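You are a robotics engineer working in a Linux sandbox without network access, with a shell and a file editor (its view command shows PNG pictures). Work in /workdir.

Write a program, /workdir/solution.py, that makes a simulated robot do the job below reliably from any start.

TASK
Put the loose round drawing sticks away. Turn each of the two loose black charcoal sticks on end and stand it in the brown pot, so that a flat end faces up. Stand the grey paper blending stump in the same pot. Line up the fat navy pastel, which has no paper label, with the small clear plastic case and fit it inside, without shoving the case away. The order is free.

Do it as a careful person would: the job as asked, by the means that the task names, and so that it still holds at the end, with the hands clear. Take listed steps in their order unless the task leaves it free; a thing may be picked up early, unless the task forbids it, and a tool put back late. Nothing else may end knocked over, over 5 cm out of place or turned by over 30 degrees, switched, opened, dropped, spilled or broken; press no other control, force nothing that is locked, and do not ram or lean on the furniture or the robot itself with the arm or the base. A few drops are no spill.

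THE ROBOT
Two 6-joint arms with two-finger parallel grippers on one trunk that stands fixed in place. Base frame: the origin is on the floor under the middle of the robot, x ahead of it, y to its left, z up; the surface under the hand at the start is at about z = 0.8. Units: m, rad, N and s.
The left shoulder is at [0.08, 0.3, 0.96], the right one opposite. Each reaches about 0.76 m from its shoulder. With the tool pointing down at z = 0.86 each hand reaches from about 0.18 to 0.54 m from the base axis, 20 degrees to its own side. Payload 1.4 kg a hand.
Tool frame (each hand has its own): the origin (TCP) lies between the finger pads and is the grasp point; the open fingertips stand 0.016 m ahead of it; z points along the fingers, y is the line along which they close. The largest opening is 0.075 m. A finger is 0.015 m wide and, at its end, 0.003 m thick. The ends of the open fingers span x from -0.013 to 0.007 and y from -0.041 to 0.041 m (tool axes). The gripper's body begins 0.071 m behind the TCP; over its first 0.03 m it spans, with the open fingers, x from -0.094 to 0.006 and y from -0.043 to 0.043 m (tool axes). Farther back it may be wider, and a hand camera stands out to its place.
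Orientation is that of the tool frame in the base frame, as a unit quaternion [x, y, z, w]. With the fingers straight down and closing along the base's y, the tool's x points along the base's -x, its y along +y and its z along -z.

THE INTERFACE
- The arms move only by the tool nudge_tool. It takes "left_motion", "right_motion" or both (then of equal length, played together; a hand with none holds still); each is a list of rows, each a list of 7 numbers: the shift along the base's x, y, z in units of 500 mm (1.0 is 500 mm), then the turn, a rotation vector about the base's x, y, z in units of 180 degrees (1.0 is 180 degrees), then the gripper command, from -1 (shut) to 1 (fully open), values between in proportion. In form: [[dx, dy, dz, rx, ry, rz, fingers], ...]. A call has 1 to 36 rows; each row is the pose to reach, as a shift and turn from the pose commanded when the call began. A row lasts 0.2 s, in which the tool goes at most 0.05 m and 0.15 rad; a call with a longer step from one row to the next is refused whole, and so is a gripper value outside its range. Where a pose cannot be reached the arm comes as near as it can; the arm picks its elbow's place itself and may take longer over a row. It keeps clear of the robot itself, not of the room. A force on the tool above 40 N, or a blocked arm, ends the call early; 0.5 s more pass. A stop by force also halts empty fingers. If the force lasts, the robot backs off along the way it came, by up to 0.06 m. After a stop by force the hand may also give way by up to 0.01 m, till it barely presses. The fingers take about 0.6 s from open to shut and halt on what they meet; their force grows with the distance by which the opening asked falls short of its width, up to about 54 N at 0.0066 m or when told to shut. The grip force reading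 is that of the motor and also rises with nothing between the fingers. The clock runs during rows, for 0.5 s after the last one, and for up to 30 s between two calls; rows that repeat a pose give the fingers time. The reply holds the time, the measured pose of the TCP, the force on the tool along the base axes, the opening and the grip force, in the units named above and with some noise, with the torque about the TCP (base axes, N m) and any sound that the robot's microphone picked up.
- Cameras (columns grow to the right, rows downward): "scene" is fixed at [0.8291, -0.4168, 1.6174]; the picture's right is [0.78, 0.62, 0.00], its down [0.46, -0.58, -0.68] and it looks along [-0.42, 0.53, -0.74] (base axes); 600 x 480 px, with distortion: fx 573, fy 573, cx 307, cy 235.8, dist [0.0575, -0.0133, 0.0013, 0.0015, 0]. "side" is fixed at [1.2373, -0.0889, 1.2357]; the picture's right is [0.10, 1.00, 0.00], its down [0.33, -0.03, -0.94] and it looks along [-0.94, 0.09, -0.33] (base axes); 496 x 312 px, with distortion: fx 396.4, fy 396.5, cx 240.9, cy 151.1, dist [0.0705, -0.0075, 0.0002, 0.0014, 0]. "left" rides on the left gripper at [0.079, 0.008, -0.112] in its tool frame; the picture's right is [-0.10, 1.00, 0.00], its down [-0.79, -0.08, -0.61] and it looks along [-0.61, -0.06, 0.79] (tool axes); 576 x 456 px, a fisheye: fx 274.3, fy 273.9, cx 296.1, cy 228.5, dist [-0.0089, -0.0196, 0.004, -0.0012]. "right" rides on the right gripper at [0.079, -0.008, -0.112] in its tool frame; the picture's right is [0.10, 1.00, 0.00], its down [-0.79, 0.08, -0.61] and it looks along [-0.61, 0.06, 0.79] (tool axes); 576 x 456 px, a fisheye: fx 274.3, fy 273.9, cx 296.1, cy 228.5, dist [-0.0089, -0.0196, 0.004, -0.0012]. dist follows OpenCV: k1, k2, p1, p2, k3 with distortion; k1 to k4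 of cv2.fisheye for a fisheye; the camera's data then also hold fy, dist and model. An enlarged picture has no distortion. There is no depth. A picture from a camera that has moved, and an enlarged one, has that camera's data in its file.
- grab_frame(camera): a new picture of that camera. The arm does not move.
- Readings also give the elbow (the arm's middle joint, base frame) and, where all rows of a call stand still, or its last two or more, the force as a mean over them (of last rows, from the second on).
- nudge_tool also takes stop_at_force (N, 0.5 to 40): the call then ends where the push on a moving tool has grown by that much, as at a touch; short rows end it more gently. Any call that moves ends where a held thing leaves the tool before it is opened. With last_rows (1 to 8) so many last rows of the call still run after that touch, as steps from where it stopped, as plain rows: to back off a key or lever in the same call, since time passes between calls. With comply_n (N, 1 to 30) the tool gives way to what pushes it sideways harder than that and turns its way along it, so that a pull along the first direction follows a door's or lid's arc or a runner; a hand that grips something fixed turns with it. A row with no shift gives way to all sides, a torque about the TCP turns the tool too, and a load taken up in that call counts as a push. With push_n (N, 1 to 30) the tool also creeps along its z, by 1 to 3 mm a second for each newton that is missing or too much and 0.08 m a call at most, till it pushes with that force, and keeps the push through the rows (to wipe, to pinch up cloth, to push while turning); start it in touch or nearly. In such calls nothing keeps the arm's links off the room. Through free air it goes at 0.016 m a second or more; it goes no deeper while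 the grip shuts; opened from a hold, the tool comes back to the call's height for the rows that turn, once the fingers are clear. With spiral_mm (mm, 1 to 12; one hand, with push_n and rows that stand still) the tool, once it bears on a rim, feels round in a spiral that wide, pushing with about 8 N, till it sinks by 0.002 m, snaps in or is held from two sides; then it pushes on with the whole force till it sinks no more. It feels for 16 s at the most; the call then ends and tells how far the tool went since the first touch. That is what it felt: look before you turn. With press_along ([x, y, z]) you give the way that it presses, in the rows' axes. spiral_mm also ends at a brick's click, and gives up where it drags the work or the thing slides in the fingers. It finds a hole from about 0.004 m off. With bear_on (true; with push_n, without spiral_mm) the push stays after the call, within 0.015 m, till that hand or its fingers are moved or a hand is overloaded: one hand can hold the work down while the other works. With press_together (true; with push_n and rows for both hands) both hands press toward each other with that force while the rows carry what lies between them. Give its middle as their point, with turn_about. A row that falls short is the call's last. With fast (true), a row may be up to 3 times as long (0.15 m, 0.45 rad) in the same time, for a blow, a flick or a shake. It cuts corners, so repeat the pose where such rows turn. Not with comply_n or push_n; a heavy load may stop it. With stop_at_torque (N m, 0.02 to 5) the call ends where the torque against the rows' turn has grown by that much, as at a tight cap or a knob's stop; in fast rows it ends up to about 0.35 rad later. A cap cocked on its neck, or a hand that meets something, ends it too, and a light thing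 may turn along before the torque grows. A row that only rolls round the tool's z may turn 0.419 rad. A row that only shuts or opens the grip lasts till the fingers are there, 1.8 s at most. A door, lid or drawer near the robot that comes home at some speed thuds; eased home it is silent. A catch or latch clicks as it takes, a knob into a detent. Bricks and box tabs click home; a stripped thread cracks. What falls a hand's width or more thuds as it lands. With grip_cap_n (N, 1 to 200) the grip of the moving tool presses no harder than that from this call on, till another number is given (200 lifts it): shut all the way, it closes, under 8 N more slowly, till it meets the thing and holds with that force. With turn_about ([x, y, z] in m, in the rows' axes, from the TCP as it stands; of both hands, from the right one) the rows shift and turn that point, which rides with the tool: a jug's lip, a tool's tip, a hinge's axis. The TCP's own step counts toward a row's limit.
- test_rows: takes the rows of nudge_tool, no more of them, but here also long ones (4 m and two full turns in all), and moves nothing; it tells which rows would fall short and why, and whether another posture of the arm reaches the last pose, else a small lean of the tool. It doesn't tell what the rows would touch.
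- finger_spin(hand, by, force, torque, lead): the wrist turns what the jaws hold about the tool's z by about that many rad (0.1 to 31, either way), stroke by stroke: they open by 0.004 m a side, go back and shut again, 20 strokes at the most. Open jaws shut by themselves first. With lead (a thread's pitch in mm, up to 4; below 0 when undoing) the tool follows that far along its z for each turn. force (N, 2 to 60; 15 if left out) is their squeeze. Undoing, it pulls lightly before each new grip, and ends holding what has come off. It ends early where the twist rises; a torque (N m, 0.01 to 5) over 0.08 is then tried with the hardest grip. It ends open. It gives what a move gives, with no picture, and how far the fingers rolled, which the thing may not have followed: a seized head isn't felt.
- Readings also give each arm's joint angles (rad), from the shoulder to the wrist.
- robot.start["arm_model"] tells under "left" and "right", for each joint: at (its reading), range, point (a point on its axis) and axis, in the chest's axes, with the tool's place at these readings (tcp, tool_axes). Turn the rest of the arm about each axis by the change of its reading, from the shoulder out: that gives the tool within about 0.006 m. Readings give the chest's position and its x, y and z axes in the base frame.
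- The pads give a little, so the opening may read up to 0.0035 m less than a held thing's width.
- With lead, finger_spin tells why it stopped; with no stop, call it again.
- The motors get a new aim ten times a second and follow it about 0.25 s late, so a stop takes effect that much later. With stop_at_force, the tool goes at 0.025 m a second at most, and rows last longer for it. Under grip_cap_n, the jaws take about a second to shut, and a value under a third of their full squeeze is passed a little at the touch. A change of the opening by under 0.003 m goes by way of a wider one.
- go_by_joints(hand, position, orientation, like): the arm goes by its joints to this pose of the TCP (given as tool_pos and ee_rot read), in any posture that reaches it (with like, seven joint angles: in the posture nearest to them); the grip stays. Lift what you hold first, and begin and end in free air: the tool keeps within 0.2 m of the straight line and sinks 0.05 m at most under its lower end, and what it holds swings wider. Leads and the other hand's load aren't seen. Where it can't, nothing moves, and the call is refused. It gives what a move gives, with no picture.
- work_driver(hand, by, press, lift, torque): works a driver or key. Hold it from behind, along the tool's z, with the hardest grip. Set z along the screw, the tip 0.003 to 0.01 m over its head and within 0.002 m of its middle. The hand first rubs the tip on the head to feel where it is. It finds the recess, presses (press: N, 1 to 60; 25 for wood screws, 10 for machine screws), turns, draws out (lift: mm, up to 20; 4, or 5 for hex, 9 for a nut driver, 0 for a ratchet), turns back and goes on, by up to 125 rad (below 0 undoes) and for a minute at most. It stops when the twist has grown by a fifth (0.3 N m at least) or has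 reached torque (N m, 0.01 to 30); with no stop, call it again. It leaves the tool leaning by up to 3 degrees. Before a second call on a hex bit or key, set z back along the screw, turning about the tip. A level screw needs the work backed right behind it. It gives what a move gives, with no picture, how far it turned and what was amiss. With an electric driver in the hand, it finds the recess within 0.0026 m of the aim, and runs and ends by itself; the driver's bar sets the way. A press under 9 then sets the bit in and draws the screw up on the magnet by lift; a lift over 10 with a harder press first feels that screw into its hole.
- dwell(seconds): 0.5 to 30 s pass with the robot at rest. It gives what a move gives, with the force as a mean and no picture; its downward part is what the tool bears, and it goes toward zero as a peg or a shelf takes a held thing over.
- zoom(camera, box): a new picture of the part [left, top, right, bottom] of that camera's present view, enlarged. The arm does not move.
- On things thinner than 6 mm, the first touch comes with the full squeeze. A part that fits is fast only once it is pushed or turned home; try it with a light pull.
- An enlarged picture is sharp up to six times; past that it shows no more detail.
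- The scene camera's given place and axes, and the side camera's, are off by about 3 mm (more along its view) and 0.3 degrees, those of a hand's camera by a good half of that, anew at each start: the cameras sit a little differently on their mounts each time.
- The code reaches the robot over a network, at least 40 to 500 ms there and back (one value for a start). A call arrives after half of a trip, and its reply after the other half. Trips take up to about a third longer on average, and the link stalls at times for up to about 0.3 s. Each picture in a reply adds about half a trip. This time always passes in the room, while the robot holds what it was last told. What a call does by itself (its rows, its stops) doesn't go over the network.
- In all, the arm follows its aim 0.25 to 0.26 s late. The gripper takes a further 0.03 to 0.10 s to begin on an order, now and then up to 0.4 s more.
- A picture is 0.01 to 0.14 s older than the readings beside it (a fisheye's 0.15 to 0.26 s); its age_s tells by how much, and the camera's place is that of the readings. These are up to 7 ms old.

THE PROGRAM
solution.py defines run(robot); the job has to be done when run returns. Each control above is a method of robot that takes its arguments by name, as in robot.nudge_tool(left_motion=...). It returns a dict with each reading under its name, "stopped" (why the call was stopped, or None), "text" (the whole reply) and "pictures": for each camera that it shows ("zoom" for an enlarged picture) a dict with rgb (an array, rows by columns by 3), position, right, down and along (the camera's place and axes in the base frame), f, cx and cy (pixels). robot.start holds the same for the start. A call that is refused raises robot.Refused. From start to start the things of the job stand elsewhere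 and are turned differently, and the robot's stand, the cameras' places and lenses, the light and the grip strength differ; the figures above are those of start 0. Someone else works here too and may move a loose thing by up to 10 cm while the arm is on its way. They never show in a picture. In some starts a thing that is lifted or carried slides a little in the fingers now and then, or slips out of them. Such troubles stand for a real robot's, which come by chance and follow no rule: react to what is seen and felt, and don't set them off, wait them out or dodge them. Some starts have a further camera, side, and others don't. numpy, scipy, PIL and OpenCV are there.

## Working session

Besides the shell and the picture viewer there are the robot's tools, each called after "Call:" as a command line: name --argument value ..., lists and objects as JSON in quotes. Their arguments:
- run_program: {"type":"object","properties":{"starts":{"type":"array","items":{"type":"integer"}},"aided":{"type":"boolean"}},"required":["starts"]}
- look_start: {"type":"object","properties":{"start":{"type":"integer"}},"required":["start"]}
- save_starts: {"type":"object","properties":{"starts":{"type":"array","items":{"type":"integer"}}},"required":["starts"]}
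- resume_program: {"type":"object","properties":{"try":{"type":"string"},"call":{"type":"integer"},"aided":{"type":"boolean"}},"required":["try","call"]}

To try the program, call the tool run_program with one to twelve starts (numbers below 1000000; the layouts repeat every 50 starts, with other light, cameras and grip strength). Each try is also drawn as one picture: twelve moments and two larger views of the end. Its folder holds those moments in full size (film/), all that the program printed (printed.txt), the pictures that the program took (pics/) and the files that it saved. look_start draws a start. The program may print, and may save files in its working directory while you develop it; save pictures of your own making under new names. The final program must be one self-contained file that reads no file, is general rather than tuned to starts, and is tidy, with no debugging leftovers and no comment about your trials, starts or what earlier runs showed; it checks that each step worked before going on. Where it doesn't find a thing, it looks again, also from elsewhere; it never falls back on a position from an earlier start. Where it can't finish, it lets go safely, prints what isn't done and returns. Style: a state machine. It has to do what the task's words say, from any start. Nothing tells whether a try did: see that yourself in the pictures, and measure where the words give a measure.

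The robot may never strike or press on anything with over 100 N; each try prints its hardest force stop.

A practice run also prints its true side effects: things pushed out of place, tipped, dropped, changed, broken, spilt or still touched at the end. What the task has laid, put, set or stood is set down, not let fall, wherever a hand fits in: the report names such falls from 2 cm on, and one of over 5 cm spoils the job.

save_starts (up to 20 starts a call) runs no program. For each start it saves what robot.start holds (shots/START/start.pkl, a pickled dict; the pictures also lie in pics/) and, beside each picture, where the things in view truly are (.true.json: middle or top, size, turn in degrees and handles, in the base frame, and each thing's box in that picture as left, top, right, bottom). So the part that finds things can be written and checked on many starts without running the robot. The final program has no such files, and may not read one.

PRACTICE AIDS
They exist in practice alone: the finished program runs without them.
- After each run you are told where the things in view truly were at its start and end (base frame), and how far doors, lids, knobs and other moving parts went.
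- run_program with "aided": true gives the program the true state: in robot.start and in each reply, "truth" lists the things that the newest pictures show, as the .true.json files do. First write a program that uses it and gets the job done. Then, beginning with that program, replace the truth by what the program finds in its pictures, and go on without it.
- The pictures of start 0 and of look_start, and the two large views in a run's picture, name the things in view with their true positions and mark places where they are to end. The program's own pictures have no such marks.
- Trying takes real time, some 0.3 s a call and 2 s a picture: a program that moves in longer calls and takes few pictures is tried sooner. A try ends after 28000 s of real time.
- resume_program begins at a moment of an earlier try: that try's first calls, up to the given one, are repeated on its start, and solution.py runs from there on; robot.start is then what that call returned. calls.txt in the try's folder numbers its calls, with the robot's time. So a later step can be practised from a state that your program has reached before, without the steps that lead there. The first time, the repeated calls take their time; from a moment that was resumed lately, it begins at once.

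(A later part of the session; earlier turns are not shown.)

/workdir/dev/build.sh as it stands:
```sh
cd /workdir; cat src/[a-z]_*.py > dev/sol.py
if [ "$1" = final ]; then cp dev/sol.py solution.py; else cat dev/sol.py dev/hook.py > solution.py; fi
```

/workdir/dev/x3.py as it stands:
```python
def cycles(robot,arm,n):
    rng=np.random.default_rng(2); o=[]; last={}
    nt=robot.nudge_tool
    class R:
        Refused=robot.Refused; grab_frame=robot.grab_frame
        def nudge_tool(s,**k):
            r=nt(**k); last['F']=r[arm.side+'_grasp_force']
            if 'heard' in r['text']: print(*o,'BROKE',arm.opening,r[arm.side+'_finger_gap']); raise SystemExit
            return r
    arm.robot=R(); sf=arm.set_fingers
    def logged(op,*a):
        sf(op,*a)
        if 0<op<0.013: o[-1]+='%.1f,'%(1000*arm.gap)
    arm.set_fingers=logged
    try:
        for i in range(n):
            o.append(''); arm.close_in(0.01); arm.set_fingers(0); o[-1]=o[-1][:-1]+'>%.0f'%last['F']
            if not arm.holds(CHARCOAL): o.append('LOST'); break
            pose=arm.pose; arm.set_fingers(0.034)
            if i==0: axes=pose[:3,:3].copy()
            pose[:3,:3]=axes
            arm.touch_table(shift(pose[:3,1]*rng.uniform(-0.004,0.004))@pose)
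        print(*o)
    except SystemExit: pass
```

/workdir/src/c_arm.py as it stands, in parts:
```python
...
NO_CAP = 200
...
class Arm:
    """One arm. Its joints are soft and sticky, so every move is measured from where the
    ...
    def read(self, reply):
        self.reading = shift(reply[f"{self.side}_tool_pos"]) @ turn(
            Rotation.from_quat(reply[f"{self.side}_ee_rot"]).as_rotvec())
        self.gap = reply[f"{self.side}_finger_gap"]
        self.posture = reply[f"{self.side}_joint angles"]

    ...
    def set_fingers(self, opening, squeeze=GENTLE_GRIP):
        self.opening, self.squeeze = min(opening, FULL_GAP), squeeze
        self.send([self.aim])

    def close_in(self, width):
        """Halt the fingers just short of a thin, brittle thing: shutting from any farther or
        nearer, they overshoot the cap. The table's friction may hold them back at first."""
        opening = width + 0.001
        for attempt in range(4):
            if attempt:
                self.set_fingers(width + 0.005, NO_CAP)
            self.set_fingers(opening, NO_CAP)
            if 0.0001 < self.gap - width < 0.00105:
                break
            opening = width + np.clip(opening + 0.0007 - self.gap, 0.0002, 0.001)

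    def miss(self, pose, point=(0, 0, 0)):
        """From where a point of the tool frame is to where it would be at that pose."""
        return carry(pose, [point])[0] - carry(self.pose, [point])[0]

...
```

```bash
cd /workdir && python3 - <<'E'
s=open('src/c_arm.py').read()
a=s.index('    def close_in'); b=s.index('    def miss(')
s=s[:a]+'''    def close_in(self, width):
        """Halt the fingers just short of a thin, brittle thing: shutting from any farther off,
        they overshoot the cap. The table's friction may hold them back, so check the gap."""
        self.set_fingers(width + 0.001, NO_CAP)
        for spare in (0.0008, 0.0007, 0.0007, 0.0006, 0.0006):
            if self.gap < width + 0.0012:
                break
            self.set_fingers(width + 0.005, NO_CAP)
            self.set_fingers(width + spare, NO_CAP)

'''+s[b:]
open('src/c_arm.py','w').write(s)
E
cat > dev/x3run.py <<'E'
def run(robot):
    st=dict(robot.start); st['pictures']={'left':robot.grab_frame(camera='left')['pictures']['left']}
    class W: start=st
    arm=Arm(W,'left'); arm.opening=0.034; arm.misread=0.0008
    cycles(robot,arm,50)
E
cat src/[a-z]_*.py dev/x3.py dev/x3run.py > solution.py
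```

```text
(no output)
```

Call:
resume_program --try "066_start740" --call 118

```text
start 740: the program ran to its end; ended at 345 s after 86 calls; force stops 0; side effects: charcoal broken; bit~0/0 is still touched; bit~0/4 is still touched; picture: runs/078_start740/film.png
truly, at the start (base frame, m): charcoal stick middle [0.54, 0.156, 0.805], turned 93.0 degrees; brush water pot middle [0.785, 0.153, 0.842], turned -88.0 degrees; charcoal stick middle [0.429, 0.03, 0.805], turned -173.0 degrees; paper blending stump middle [0.335, 0.209, 0.807], turned 60.0 degrees; fat pastel middle [0.361, -0.094, 0.811], turned 17.0 degrees; clear case top [0.489, -0.223, 0.804], turned 22.0 degrees; clear pastel case middle [0.489, -0.223, 0.813], turned 22.0 degrees; blue working pastel middle [0.644, 0.299, 0.812], turned -7.0 degrees; square pastel middle [0.61, -0.454, 0.815], turned -90.0 degrees; pastel dish middle [0.65, 0.28, 0.807], turned -94.0 degrees; green working pastel middle [0.644, 0.227, 0.812], turned -7.0 degrees; red working pastel middle [0.656, 0.335, 0.812], turned -1.0 degrees; yellow working pastel middle [0.656, 0.263, 0.812], turned -1.0 degrees; square pastel middle [0.63, -0.5, 0.815], turned -90.0 degrees; square pastel middle [0.61, -0.548, 0.815], turned -89.0 degrees; square pastel middle [0.63, -0.548, 0.814], turned -90.0 degrees
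truly, at the end (base frame, m): charcoal stick middle [0.8, 0.164, 0.863], turned 18.0 degrees; brush water pot middle [0.785, 0.153, 0.842], turned -88.0 degrees; charcoal stick middle [7.847, -188.549, -60.004], turned -104.0 degrees; paper blending stump middle [0.839, -0.012, 0.807], turned 13.0 degrees; fat pastel middle [0.361, -0.094, 0.811], turned 17.0 degrees; clear case top [0.489, -0.223, 0.804], turned 22.0 degrees; green working pastel middle [0.644, 0.227, 0.812], turned -7.0 degrees; yellow working pastel middle [0.656, 0.263, 0.812], turned -1.0 degrees; pastel dish middle [0.65, 0.28, 0.807], turned -94.0 degrees; clear pastel case middle [0.489, -0.223, 0.813], turned 22.0 degrees; blue working pastel middle [0.644, 0.299, 0.812], turned -7.0 degrees; red working pastel middle [0.656, 0.335, 0.812], turned -1.0 degrees; thick pastel middle [0.775, 0.27, 0.809], turned -70.0 degrees; square pastel middle [0.61, -0.454, 0.815], turned -90.0 degrees; square pastel middle [0.61, -0.501, 0.815], turned -90.0 degrees; square pastel middle [0.63, -0.454, 0.815], turned -89.0 degrees
11.4,11.1>17 11.4,11.1>17 11.4,10.8>16 11.7,11.1>17 12.3,11.1>17 11.4,11.1>19 11.1>17 11.1>16 11.1>16 11.1>18 11.1>17 11.4,10.5>24 11.1>16 9.3, BROKE 0 0.0042
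```

```bash
cd /workdir && grep -v "^  swing\|^  go\|^  spot" runs/066_start740/log.txt | cut -c1-170 | head -90
```

```text
SURVEY #0 t=0
  edge 0.298 stood 0 boxed False things 6
CHOOSE #11 t=12
  plan ch 539,155,805 y93 s0.94 left b18 r0 cost 0.5 
APPROACH #11 t=12
  near #14 ch 538,151,806 y93 s0.96 d -0.7,-4.0,1.5  T[ch 540,156,805 y93 t0 f800]
GRIP #14 t=26
  touch #16 True misread -0.1 miss -3.5,-1.6,-0.1
  near #18 ch 540,152,806 y93 s0.97 d 2.3,1.1,1.5  T[ch 540,156,805 y93 t0 f800]
  fingers #19 11 gap 11.4 at 533,202,817  => 
  fingers #20 0 gap 8.7 at 533,202,817  => 
STAND #21 t=35
  held #23 44.2,0.0,27.1 -> 47.1,-2.8,26.6 b19->17 s0.79  true-in-tool 41,-1,24 wt2  T[ch 537,153,846 y93 t51 f836]
  held #26 47.1,-2.8,26.6 -> 47.4,-3.0,27.1 b17->17 s0.77  true-in-tool 39,-4,17 wt68  T[ch 645,116,986 y9 t72 f926]
  pot #26 po 779,151,825 y0 s0.78 d -5,-1,-17 tilt [4. 0.]  T[po 785,153,842 y-88 t0]
  lower #35 left -2.0  T[ch 779,163,872 y64 t83 f809] T[po 785,153,842 y-88 t0]
  fingers #36 34 gap 33.9 at 781,173,908  T[ch 779,163,872 y64 t83 f809] T[po 785,153,842 y-88 t0] =>  T[ch 782,169,866 y64 t78 f804] T[po 785,153,842 y-88 t0]
SURVEY #37 t=70
  gained True
  edge 0.298 stood 1 boxed False things 5
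CHOOSE #46 t=77
  plan bl 333,208,807 y61 s0.66 left b18 r0 cost 0.5 
APPROACH #46 t=77
  near #49 bl 370,253,806 y61 s0.88 d 36.8,45.1,-1.4  T[bl 374,260,807 y61 t40 f797]
SURVEY #49 t=90
  edge 0.298 stood 1 boxed False things 5
CHOOSE #58 t=97
  plan bl 372,260,807 y61 s0.66 left b18 r0 cost 0.5 
APPROACH #58 t=97
  near #62 bl 370,268,805 y60 s0.96 d -1.5,8.1,-2.5  T[bl 374,260,807 y61 t40 f797]
GRIP #62 t=116
  touch #64 True misread -1.8 miss 0.5,-1.3,-0.2
  near #66 bl 372,268,806 y60 s0.89 d 2.4,0.0,-1.5  T[bl 374,260,807 y61 t40 f797]
  fingers #67 0 gap 13.2 at 343,233,816  =>  T[ch 429,30,805 y-173 t0 f800] T[po 785,153,842 y-88 t0]
  fingers #68 0 gap 12.9 at 344,233,816  =>  T[bl 367,269,807 y60 t95 f800] T[po 785,153,842 y-88 t0]
STAND #69 t=128
  held #71 40.2,0.0,23.0 -> 43.9,-2.7,20.9 b19->15 s0.67  true-in-tool 40,2,23 wt4  T[bl 369,270,860 y60 t95 f852]
  held #75 43.9,-2.7,20.9 -> 44.2,-3.0,21.8 b15->16 s0.62  true-in-tool 38,-3,18 wt69  T[bl 674,241,995 y135 t83 f922]
  pot #75 po 776,153,825 y0 s0.72 d -8,0,-17 tilt [ 4.  -0.3]  T[po 785,153,842 y-88 t0]
  lower #84 left 0.6  T[bl 780,138,876 y56 t83 f803] T[po 785,153,842 y-88 t0]
  fingers #85 38 gap 37.8 at 779,136,910  T[bl 780,138,876 y56 t83 f803] T[po 785,153,842 y-88 t0] =>  T[bl 774,132,875 y47 t77 f802] T[po 785,153,842 y-88 t0]
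SURVEY #86 t=164
  gained True
  edge 0.298 stood 2 boxed False things 4
CHOOSE #92 t=171
  plan ch 427,28,805 y7 s0.93 left b5 r6 cost 5.0 via ch 438,30,805 y-105 s0.00
APPROACH #92 t=171
  near #94 ch 424,32,806 y7 s0.93 d -3.5,3.5,1.0  T[ch 429,30,805 y-173 t0 f800]
GRIP #94 t=183
  touch #96 True misread 1.6 miss -0.2,0.4,-1.3
  near #97 ch 426,32,804 y7 s0.88 d 2.1,-0.3,-1.3  T[ch 429,30,805 y-173 t0 f800]
  fingers #98 11 gap 10.8 at 424,38,817  T[bl 772,133,875 y42 t78 f802] T[po 785,153,842 y-88 t0] =>  T[bl 772,133,875 y42 t78 f802] T[po 785,153,842 y-88 t0]
  fingers #99 0 gap 9.0 at 423,38,817  =>  T[bl 772,133,875 y42 t78 f802] T[po 785,153,842 y-88 t0]
LAY #100 t=193
  touch #105 True misread -1.1 miss -2.7,2.8,-0.4
  fingers #106 34 gap 33.9 at 449,25,818  T[ch 441,26,806 y-105 t50 f798] T[po 785,153,842 y-88 t0] =>  T[ch 442,26,805 y-105 t51 f798] T[po 785,153,842 y-88 t0]
SURVEY #107 t=208
  edge 0.298 stood 2 boxed False things 4
CHOOSE #113 t=216
  plan ch 440,24,805 y76 s0.92 left b18 r0 cost 0.5 
APPROACH #113 t=216
  near #116 ch 438,25,807 y75 s0.95 d -2.2,0.7,2.5  T[ch 442,26,805 y-105 t51 f798]
GRIP #116 t=228
  touch #118 True misread 0.8 miss -2.5,0.3,-0.0
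  near #120 ch 441,25,806 y75 s0.94 d 2.5,0.3,1.5  T[ch 442,26,805 y-105 t51 f798]
  fingers #121 11 gap 11.4 at 447,74,817  T[ch 442,26,805 y-105 t51 f798] T[po 785,153,842 y-88 t0] =>  T[ch 436,26,805 y-103 t147 f798] T[po 785,153,842 y-88 t0]
   SOUND None  position: [0.0002, -0.0002, 0.9599]
chest axes: [[1.0, 0.0, 0.0001], [0.0, 1.0, 0.0], [-0.0001, 0.0, 1.0]]
heard: crash
  fingers #122 0 gap 2.7 at 453,71,817  =>  T[ch 800,165,863 y20 t69 f803] T[po 785,153,842 y-88 t0]
  fingers #123 34 gap 33.6 at 464,68,817  T[ch 800,165,863 y20 t69 f803] T[po 785,153,842 y-88 t0] =>  T[ch 800,165,863 y20 t69 f803] T[po 785,153,842 y-88 t0]
SURVEY #123 t=236
  edge 0.298 stood 2 boxed False things 3
CHOOSE #154 t=303
  plan na 359,-95,812 y17 s0.83 right b0 r0 cost 0.0 
APPROACH #154 t=303
  near #157 na 362,-87,809 y17 s0.94 d 3.0,8.2,-2.3  T[na 361,-94,811 y17 t0]
GRIP #157 t=310
  settle #159 r True to 361,-84,823 miss 0.6,0.9,0.2 gap75.0
  fingers #162 0 gap 51.3 at 359,-86,820  =>  T[ch 800,165,863 y20 t69 f803] T[po 785,153,842 y-88 t0]
ALIGN #163 t=320
  held #166 -1.3,0.0,9.3 -> -0.3,2.4,6.8 b0->-0 s0.90  true-in-tool -1,0,9 wt2  T[na 491,-218,875 y23 t11]
  near #166 cl 493,-222,816 y22 s0.81 d 4.8,2.6,2.1  T[cl 489,-223,813 y22 t0]
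  case #166 cl 493,-222,816 y23 s0.81  T[cl 489,-223,813 y22 t0]
  GAUGE 3.1,5.0,58.7 true 4,4,60 ct0
  settle #169 r True to 490,-221,854 miss -1.1,0.4,0.9 gap51.3
  held #171 -0.3,2.4,6.8 -> -0.3,2.4,6.3 b-0->-0 s0.89  true-in-tool -3,0,9 wt0  T[na 492,-226,845 y24 t11]
  near #171 cl 492,-220,816 y22 s0.73 d -1.4,1.9,-0.2  T[cl 489,-223,813 y22 t0]
  case #171 cl 491,-220,816 y23 s0.75  T[cl 489,-223,813 y22 t0]
  GAUGE 1.6,-2.4,29.8 true 2,-4,30 ct0
```

View /workdir/runs/078_start740/film.png

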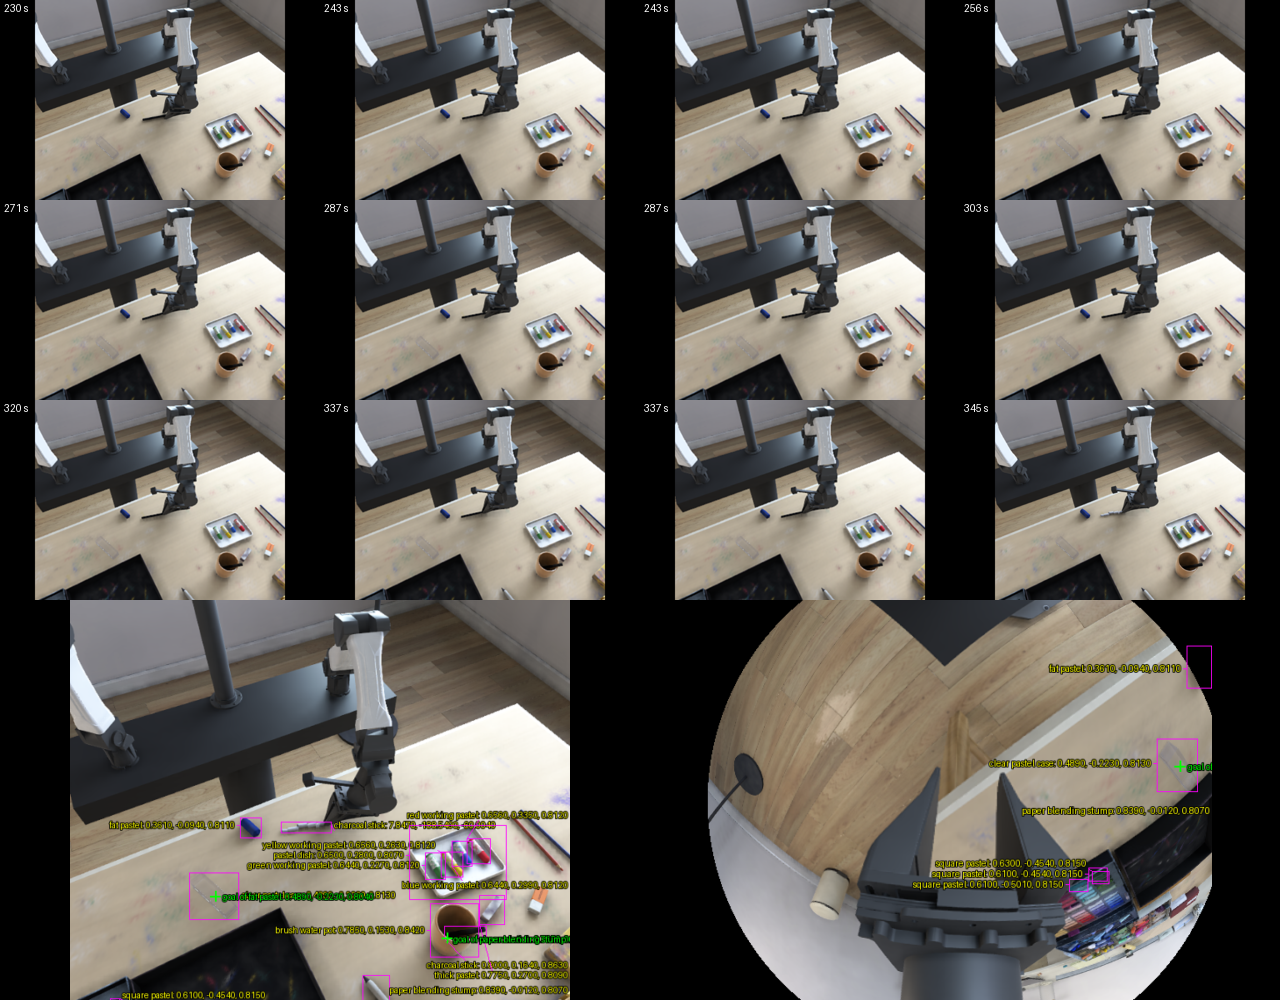

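View /workdir/runs/066_start740/film.png

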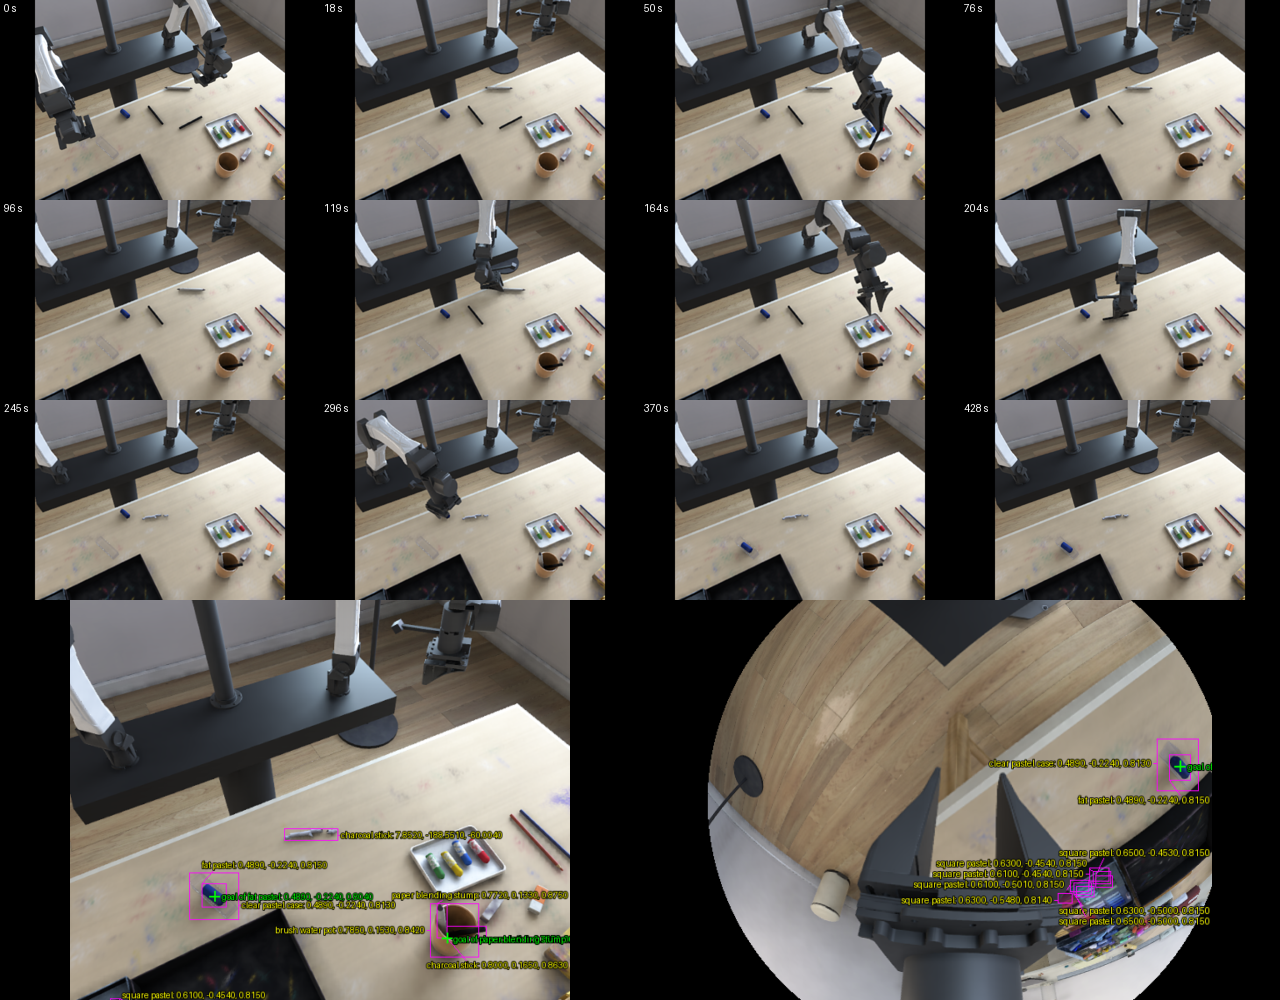

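```bash
cd /workdir && grep -n "T\[bl" runs/066_start740/log.txt | tail -5 | cut -c1-200; ls runs/066_start740 runs/078_start740/film; sed -n 60,90p runs/066_start740/calls.txt | tr '\n' ';'
```

```text
69:  lower #84 left 0.6  T[bl 780,138,876 y56 t83 f803] T[po 785,153,842 y-88 t0]
70:  fingers #85 38 gap 37.8 at 779,136,910  T[bl 780,138,876 y56 t83 f803] T[po 785,153,842 y-88 t0] =>  T[bl 774,132,875 y47 t77 f802] T[po 785,153,842 y-88 t0]
71:  go #86 miss 0.8,2.3,6.7  T[bl 772,133,875 y42 t78 f802] T[po 785,153,842 y-88 t0]
89:  fingers #98 11 gap 10.8 at 424,38,817  T[bl 772,133,875 y42 t78 f802] T[po 785,153,842 y-88 t0] =>  T[bl 772,133,875 y42 t78 f802] T[po 785,153,842 y-88 t0]
90:  fingers #99 0 gap 9.0 at 423,38,817  =>  T[bl 772,133,875 y42 t78 f802] T[po 785,153,842 y-88 t0]
runs/066_start740:
calls.txt
ev.pkl
film
film.png
log.txt
moves.txt
pics
printed.txt
solution.py

runs/078_start740/film:
00_230s.png
01_243s.png
02_243s.png
03_256s.png
04_271s.png
05_287s.png
06_287s.png
07_303s.png
08_320s.png
09_337s.png
10_337s.png
11_345s.png
60 115.8 s nudge_tool;61 115.9 s grab_frame;62 116.1 s grab_frame;63 119.4 s nudge_tool;64 120.4 s nudge_tool;65 120.5 s grab_frame;66 120.7 s grab_frame;67 124.0 s nudge_tool;68 125.3 s nudge_tool;69 127.5 s nudge_tool;70 127.6 s grab_frame;71 127.8 s grab_frame;72 135.1 s nudge_tool;73 136.9 s nudge_tool;74 137.0 s grab_frame;75 137.2 s grab_frame;76 142.3 s nudge_tool;77 145.6 s nudge_tool;78 147.6 s nudge_tool;79 149.6 s nudge_tool;80 151.7 s nudge_tool;81 153.3 s nudge_tool;82 154.6 s nudge_tool;83 156.1 s nudge_tool;84 157.1 s nudge_tool;85 158.2 s nudge_tool;86 163.8 s nudge_tool;87 170.0 s nudge_tool;88 170.9 s go_by_joints;89 171.0 s grab_frame;90 171.8 s zoom;
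```

```bash
cd /workdir && python3 - <<'E'
s=open('src/c_arm.py').read()
a=s.index('    def close_in'); b=s.index('    def miss(')
s=s[:a]+'''    def close_in(self, width):
        """Halt the fingers just short of a thin, brittle thing: shutting from any farther or
        nearer, they overshoot the cap. The table's friction upsets them, so check the gap."""
        for spare in (0.0008, 0.0008, 0.0007, 0.0007, 0.0006, 0.0006):
            self.set_fingers(width + 0.005, NO_CAP)
            self.set_fingers(width + spare, NO_CAP)
            if 0.0001 < self.gap - width < 0.0012:
                break

'''+s[b:]
open('src/c_arm.py','w').write(s)
E
cat src/[a-z]_*.py dev/x3.py dev/x3run.py > solution.py
```

```text
(no output)
```

Call:
resume_program --try "066_start740" --call 118

```text
start 740: the program ran to its end; ended at 343 s after 87 calls; force stops 0; side effects: charcoal broken; bit~0/0 is still touched; picture: runs/079_start740/film.png
truly, at the start (base frame, m): charcoal stick middle [0.54, 0.156, 0.805], turned 93.0 degrees; brush water pot middle [0.785, 0.153, 0.842], turned -88.0 degrees; charcoal stick middle [0.429, 0.03, 0.805], turned -173.0 degrees; paper blending stump middle [0.335, 0.209, 0.807], turned 60.0 degrees; fat pastel middle [0.361, -0.094, 0.811], turned 17.0 degrees; clear case top [0.489, -0.223, 0.804], turned 22.0 degrees; clear pastel case middle [0.489, -0.223, 0.813], turned 22.0 degrees; blue working pastel middle [0.644, 0.299, 0.812], turned -7.0 degrees; square pastel middle [0.61, -0.454, 0.815], turned -90.0 degrees; pastel dish middle [0.65, 0.28, 0.807], turned -94.0 degrees; green working pastel middle [0.644, 0.227, 0.812], turned -7.0 degrees; red working pastel middle [0.656, 0.335, 0.812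], turned -1.0 degrees; yellow working pastel middle [0.656, 0.263, 0.812], turned -1.0 degrees; square pastel middle [0.63, -0.5, 0.815], turned -90.0 degrees; square pastel middle [0.61, -0.548, 0.815], turned -89.0 degrees; square pastel middle [0.63, -0.548, 0.814], turned -90.0 degrees
truly, at the end (base frame, m): charcoal stick middle [0.8, 0.164, 0.863], turned 18.0 degrees; brush water pot middle [0.785, 0.153, 0.842], turned -88.0 degrees; charcoal stick middle [7.855, -188.551, -60.0], turned -106.0 degrees; paper blending stump middle [0.839, -0.012, 0.807], turned 13.0 degrees; fat pastel middle [0.361, -0.094, 0.811], turned 17.0 degrees; clear case top [0.489, -0.223, 0.804], turned 22.0 degrees; green working pastel middle [0.644, 0.227, 0.812], turned -7.0 degrees; yellow working pastel middle [0.656, 0.263, 0.812], turned -1.0 degrees; pastel dish middle [0.65, 0.28, 0.807], turned -94.0 degrees; clear pastel case middle [0.489, -0.223, 0.813], turned 22.0 degrees; blue working pastel middle [0.644, 0.299, 0.812], turned -7.0 degrees; red working pastel middle [0.656, 0.335, 0.812], turned -1.0 degrees; thick pastel middle [0.775, 0.27, 0.809], turned -70.0 degrees; square pastel middle [0.61, -0.454, 0.815], turned -90.0 degrees; square pastel middle [0.61, -0.501, 0.815], turned -90.0 degrees; square pastel middle [0.63, -0.454, 0.815], turned -89.0 degrees
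11.4,10.5>23 10.8>20 11.1>19 11.4,10.8>20 11.4,10.5>17 11.4,10.5>25 10.8>16 11.1>19 10.8>16 10.8>21 11.1>19 11.4,10.5>22 11.1, BROKE 0 0.0045
```

```bash
cd /workdir && python3 - <<'E'
s=open('src/c_arm.py').read()
a=s.index('    def close_in'); b=s.index('    def miss(')
s=s[:a]+'''    def close_in(self, width):
        """Halt the fingers just short of a thin, brittle thing: shutting from any farther or
        nearer, they overshoot the cap. The table's friction upsets them, so check the gap."""
        spare = 0.0008
        for _ in range(8):
            self.set_fingers(width + 0.005, NO_CAP)
            self.set_fingers(width + spare, NO_CAP)
            if 0.0001 < self.gap - width < 0.001:
                break
            spare = max(spare - 0.00015, 0.0005) if self.gap > width + spare else 0.0008

'''+s[b:]
open('src/c_arm.py','w').write(s)
E
cat src/[a-z]_*.py dev/x3.py dev/x3run.py > solution.py
```

```text
(no output)
```

Call:
resume_program --try "066_start740" --call 118

```text
start 740: the program ran to its end; ended at 527 s after 240 calls; force stops 1, the hardest at 41 N; side effects: none; picture: runs/080_start740/film.png
truly, at the start (base frame, m): charcoal stick middle [0.54, 0.156, 0.805], turned 93.0 degrees; brush water pot middle [0.785, 0.153, 0.842], turned -88.0 degrees; charcoal stick middle [0.429, 0.03, 0.805], turned -173.0 degrees; paper blending stump middle [0.335, 0.209, 0.807], turned 60.0 degrees; fat pastel middle [0.361, -0.094, 0.811], turned 17.0 degrees; clear case top [0.489, -0.223, 0.804], turned 22.0 degrees; clear pastel case middle [0.489, -0.223, 0.813], turned 22.0 degrees; blue working pastel middle [0.644, 0.299, 0.812], turned -7.0 degrees; square pastel middle [0.61, -0.454, 0.815], turned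 -90.0 degrees; pastel dish middle [0.65, 0.28, 0.807], turned -94.0 degrees; green working pastel middle [0.644, 0.227, 0.812], turned -7.0 degrees; red working pastel middle [0.656, 0.335, 0.812], turned -1.0 degrees; yellow working pastel middle [0.656, 0.263, 0.812], turned -1.0 degrees; square pastel middle [0.63, -0.5, 0.815], turned -90.0 degrees; square pastel middle [0.61, -0.548, 0.815], turned -89.0 degrees; square pastel middle [0.63, -0.548, 0.814], turned -90.0 degrees
truly, at the end (base frame, m): charcoal stick middle [0.8, 0.164, 0.863], turned 18.0 degrees; brush water pot middle [0.785, 0.153, 0.842], turned -88.0 degrees; charcoal stick middle [0.394, 0.009, 0.805], turned -102.0 degrees; paper blending stump middle [0.839, -0.012, 0.807], turned 13.0 degrees; fat pastel middle [0.361, -0.094, 0.811], turned 17.0 degrees; clear case top [0.489, -0.223, 0.804], turned 22.0 degrees; green working pastel middle [0.644, 0.227, 0.812], turned -7.0 degrees; yellow working pastel middle [0.656, 0.263, 0.812], turned -1.0 degrees; pastel dish middle [0.65, 0.28, 0.807], turned -94.0 degrees; clear pastel case middle [0.489, -0.223, 0.813], turned 22.0 degrees; blue working pastel middle [0.644, 0.299, 0.812], turned -7.0 degrees; red working pastel middle [0.656, 0.335, 0.812], turned -1.0 degrees; square pastel middle [0.61, -0.454, 0.815], turned -90.0 degrees; square pastel middle [0.61, -0.501, 0.815], turned -90.0 degrees; thick pastel middle [0.775, 0.27, 0.809], turned -70.0 degrees; square pastel middle [0.63, -0.454, 0.815], turned -89.0 degrees
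11.4,10.5>23 10.8>20 11.1,11.1,11.1,11.4,11.1,11.1,11.1,11.4>37 11.4,10.8>21 10.5>24 11.4,10.5>24 11.1,11.1,10.5>25 11.1,11.1,10.5>24 11.1,11.1,10.5>25 11.1,11.1,11.1,11.1,11.1,11.1,11.1,11.1>18 9.3,11.4,10.5>23 10.5>23 10.8>17 11.4,11.7,10.8>19 11.1,10.8>16 11.1,10.5>23 10.8>16 10.5>22 9.3,10.5>23 11.1,11.1,9.9,11.1,11.1,11.1,11.1,11.1>17 11.1,11.1,10.2>18 10.5>18 9.3,10.8>19 12.3,11.7,11.4,11.7,12.0,11.4,11.7,11.4>6 LOST
```

```bash
cd /workdir && sed -i 's/        for _ in range(8):\n            self.set_fingers(width + 0.005/X/' src/c_arm.py && python3 - <<'E'
s=open('/workdir/src/c_arm.py').read()
s=s.replace("        spare = 0.0008\n        for _ in range(8):","        spare = 0.0008\n        for _ in range(6):")
open('/workdir/src/c_arm.py','w').write(s)
E
sh dev/build.sh && python3 -c "import ast;ast.parse(open('solution.py').read())" && grep -n -A11 "def close_in" solution.py
```

```text
684:    def close_in(self, width):
685-        """Halt the fingers just short of a thin, brittle thing: shutting from any farther or
686-        nearer, they overshoot the cap. The table's friction upsets them, so check the gap."""
687-        spare = 0.0008
688-        for _ in range(6):
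689-            self.set_fingers(width + 0.005, NO_CAP)
690-            self.set_fingers(width + spare, NO_CAP)
691-            if 0.0001 < self.gap - width < 0.001:
692-                break
693-            spare = max(spare - 0.00015, 0.0005) if self.gap > width + spare else 0.0008
694-
695-    def miss(self, pose, point=(0, 0, 0)):
```

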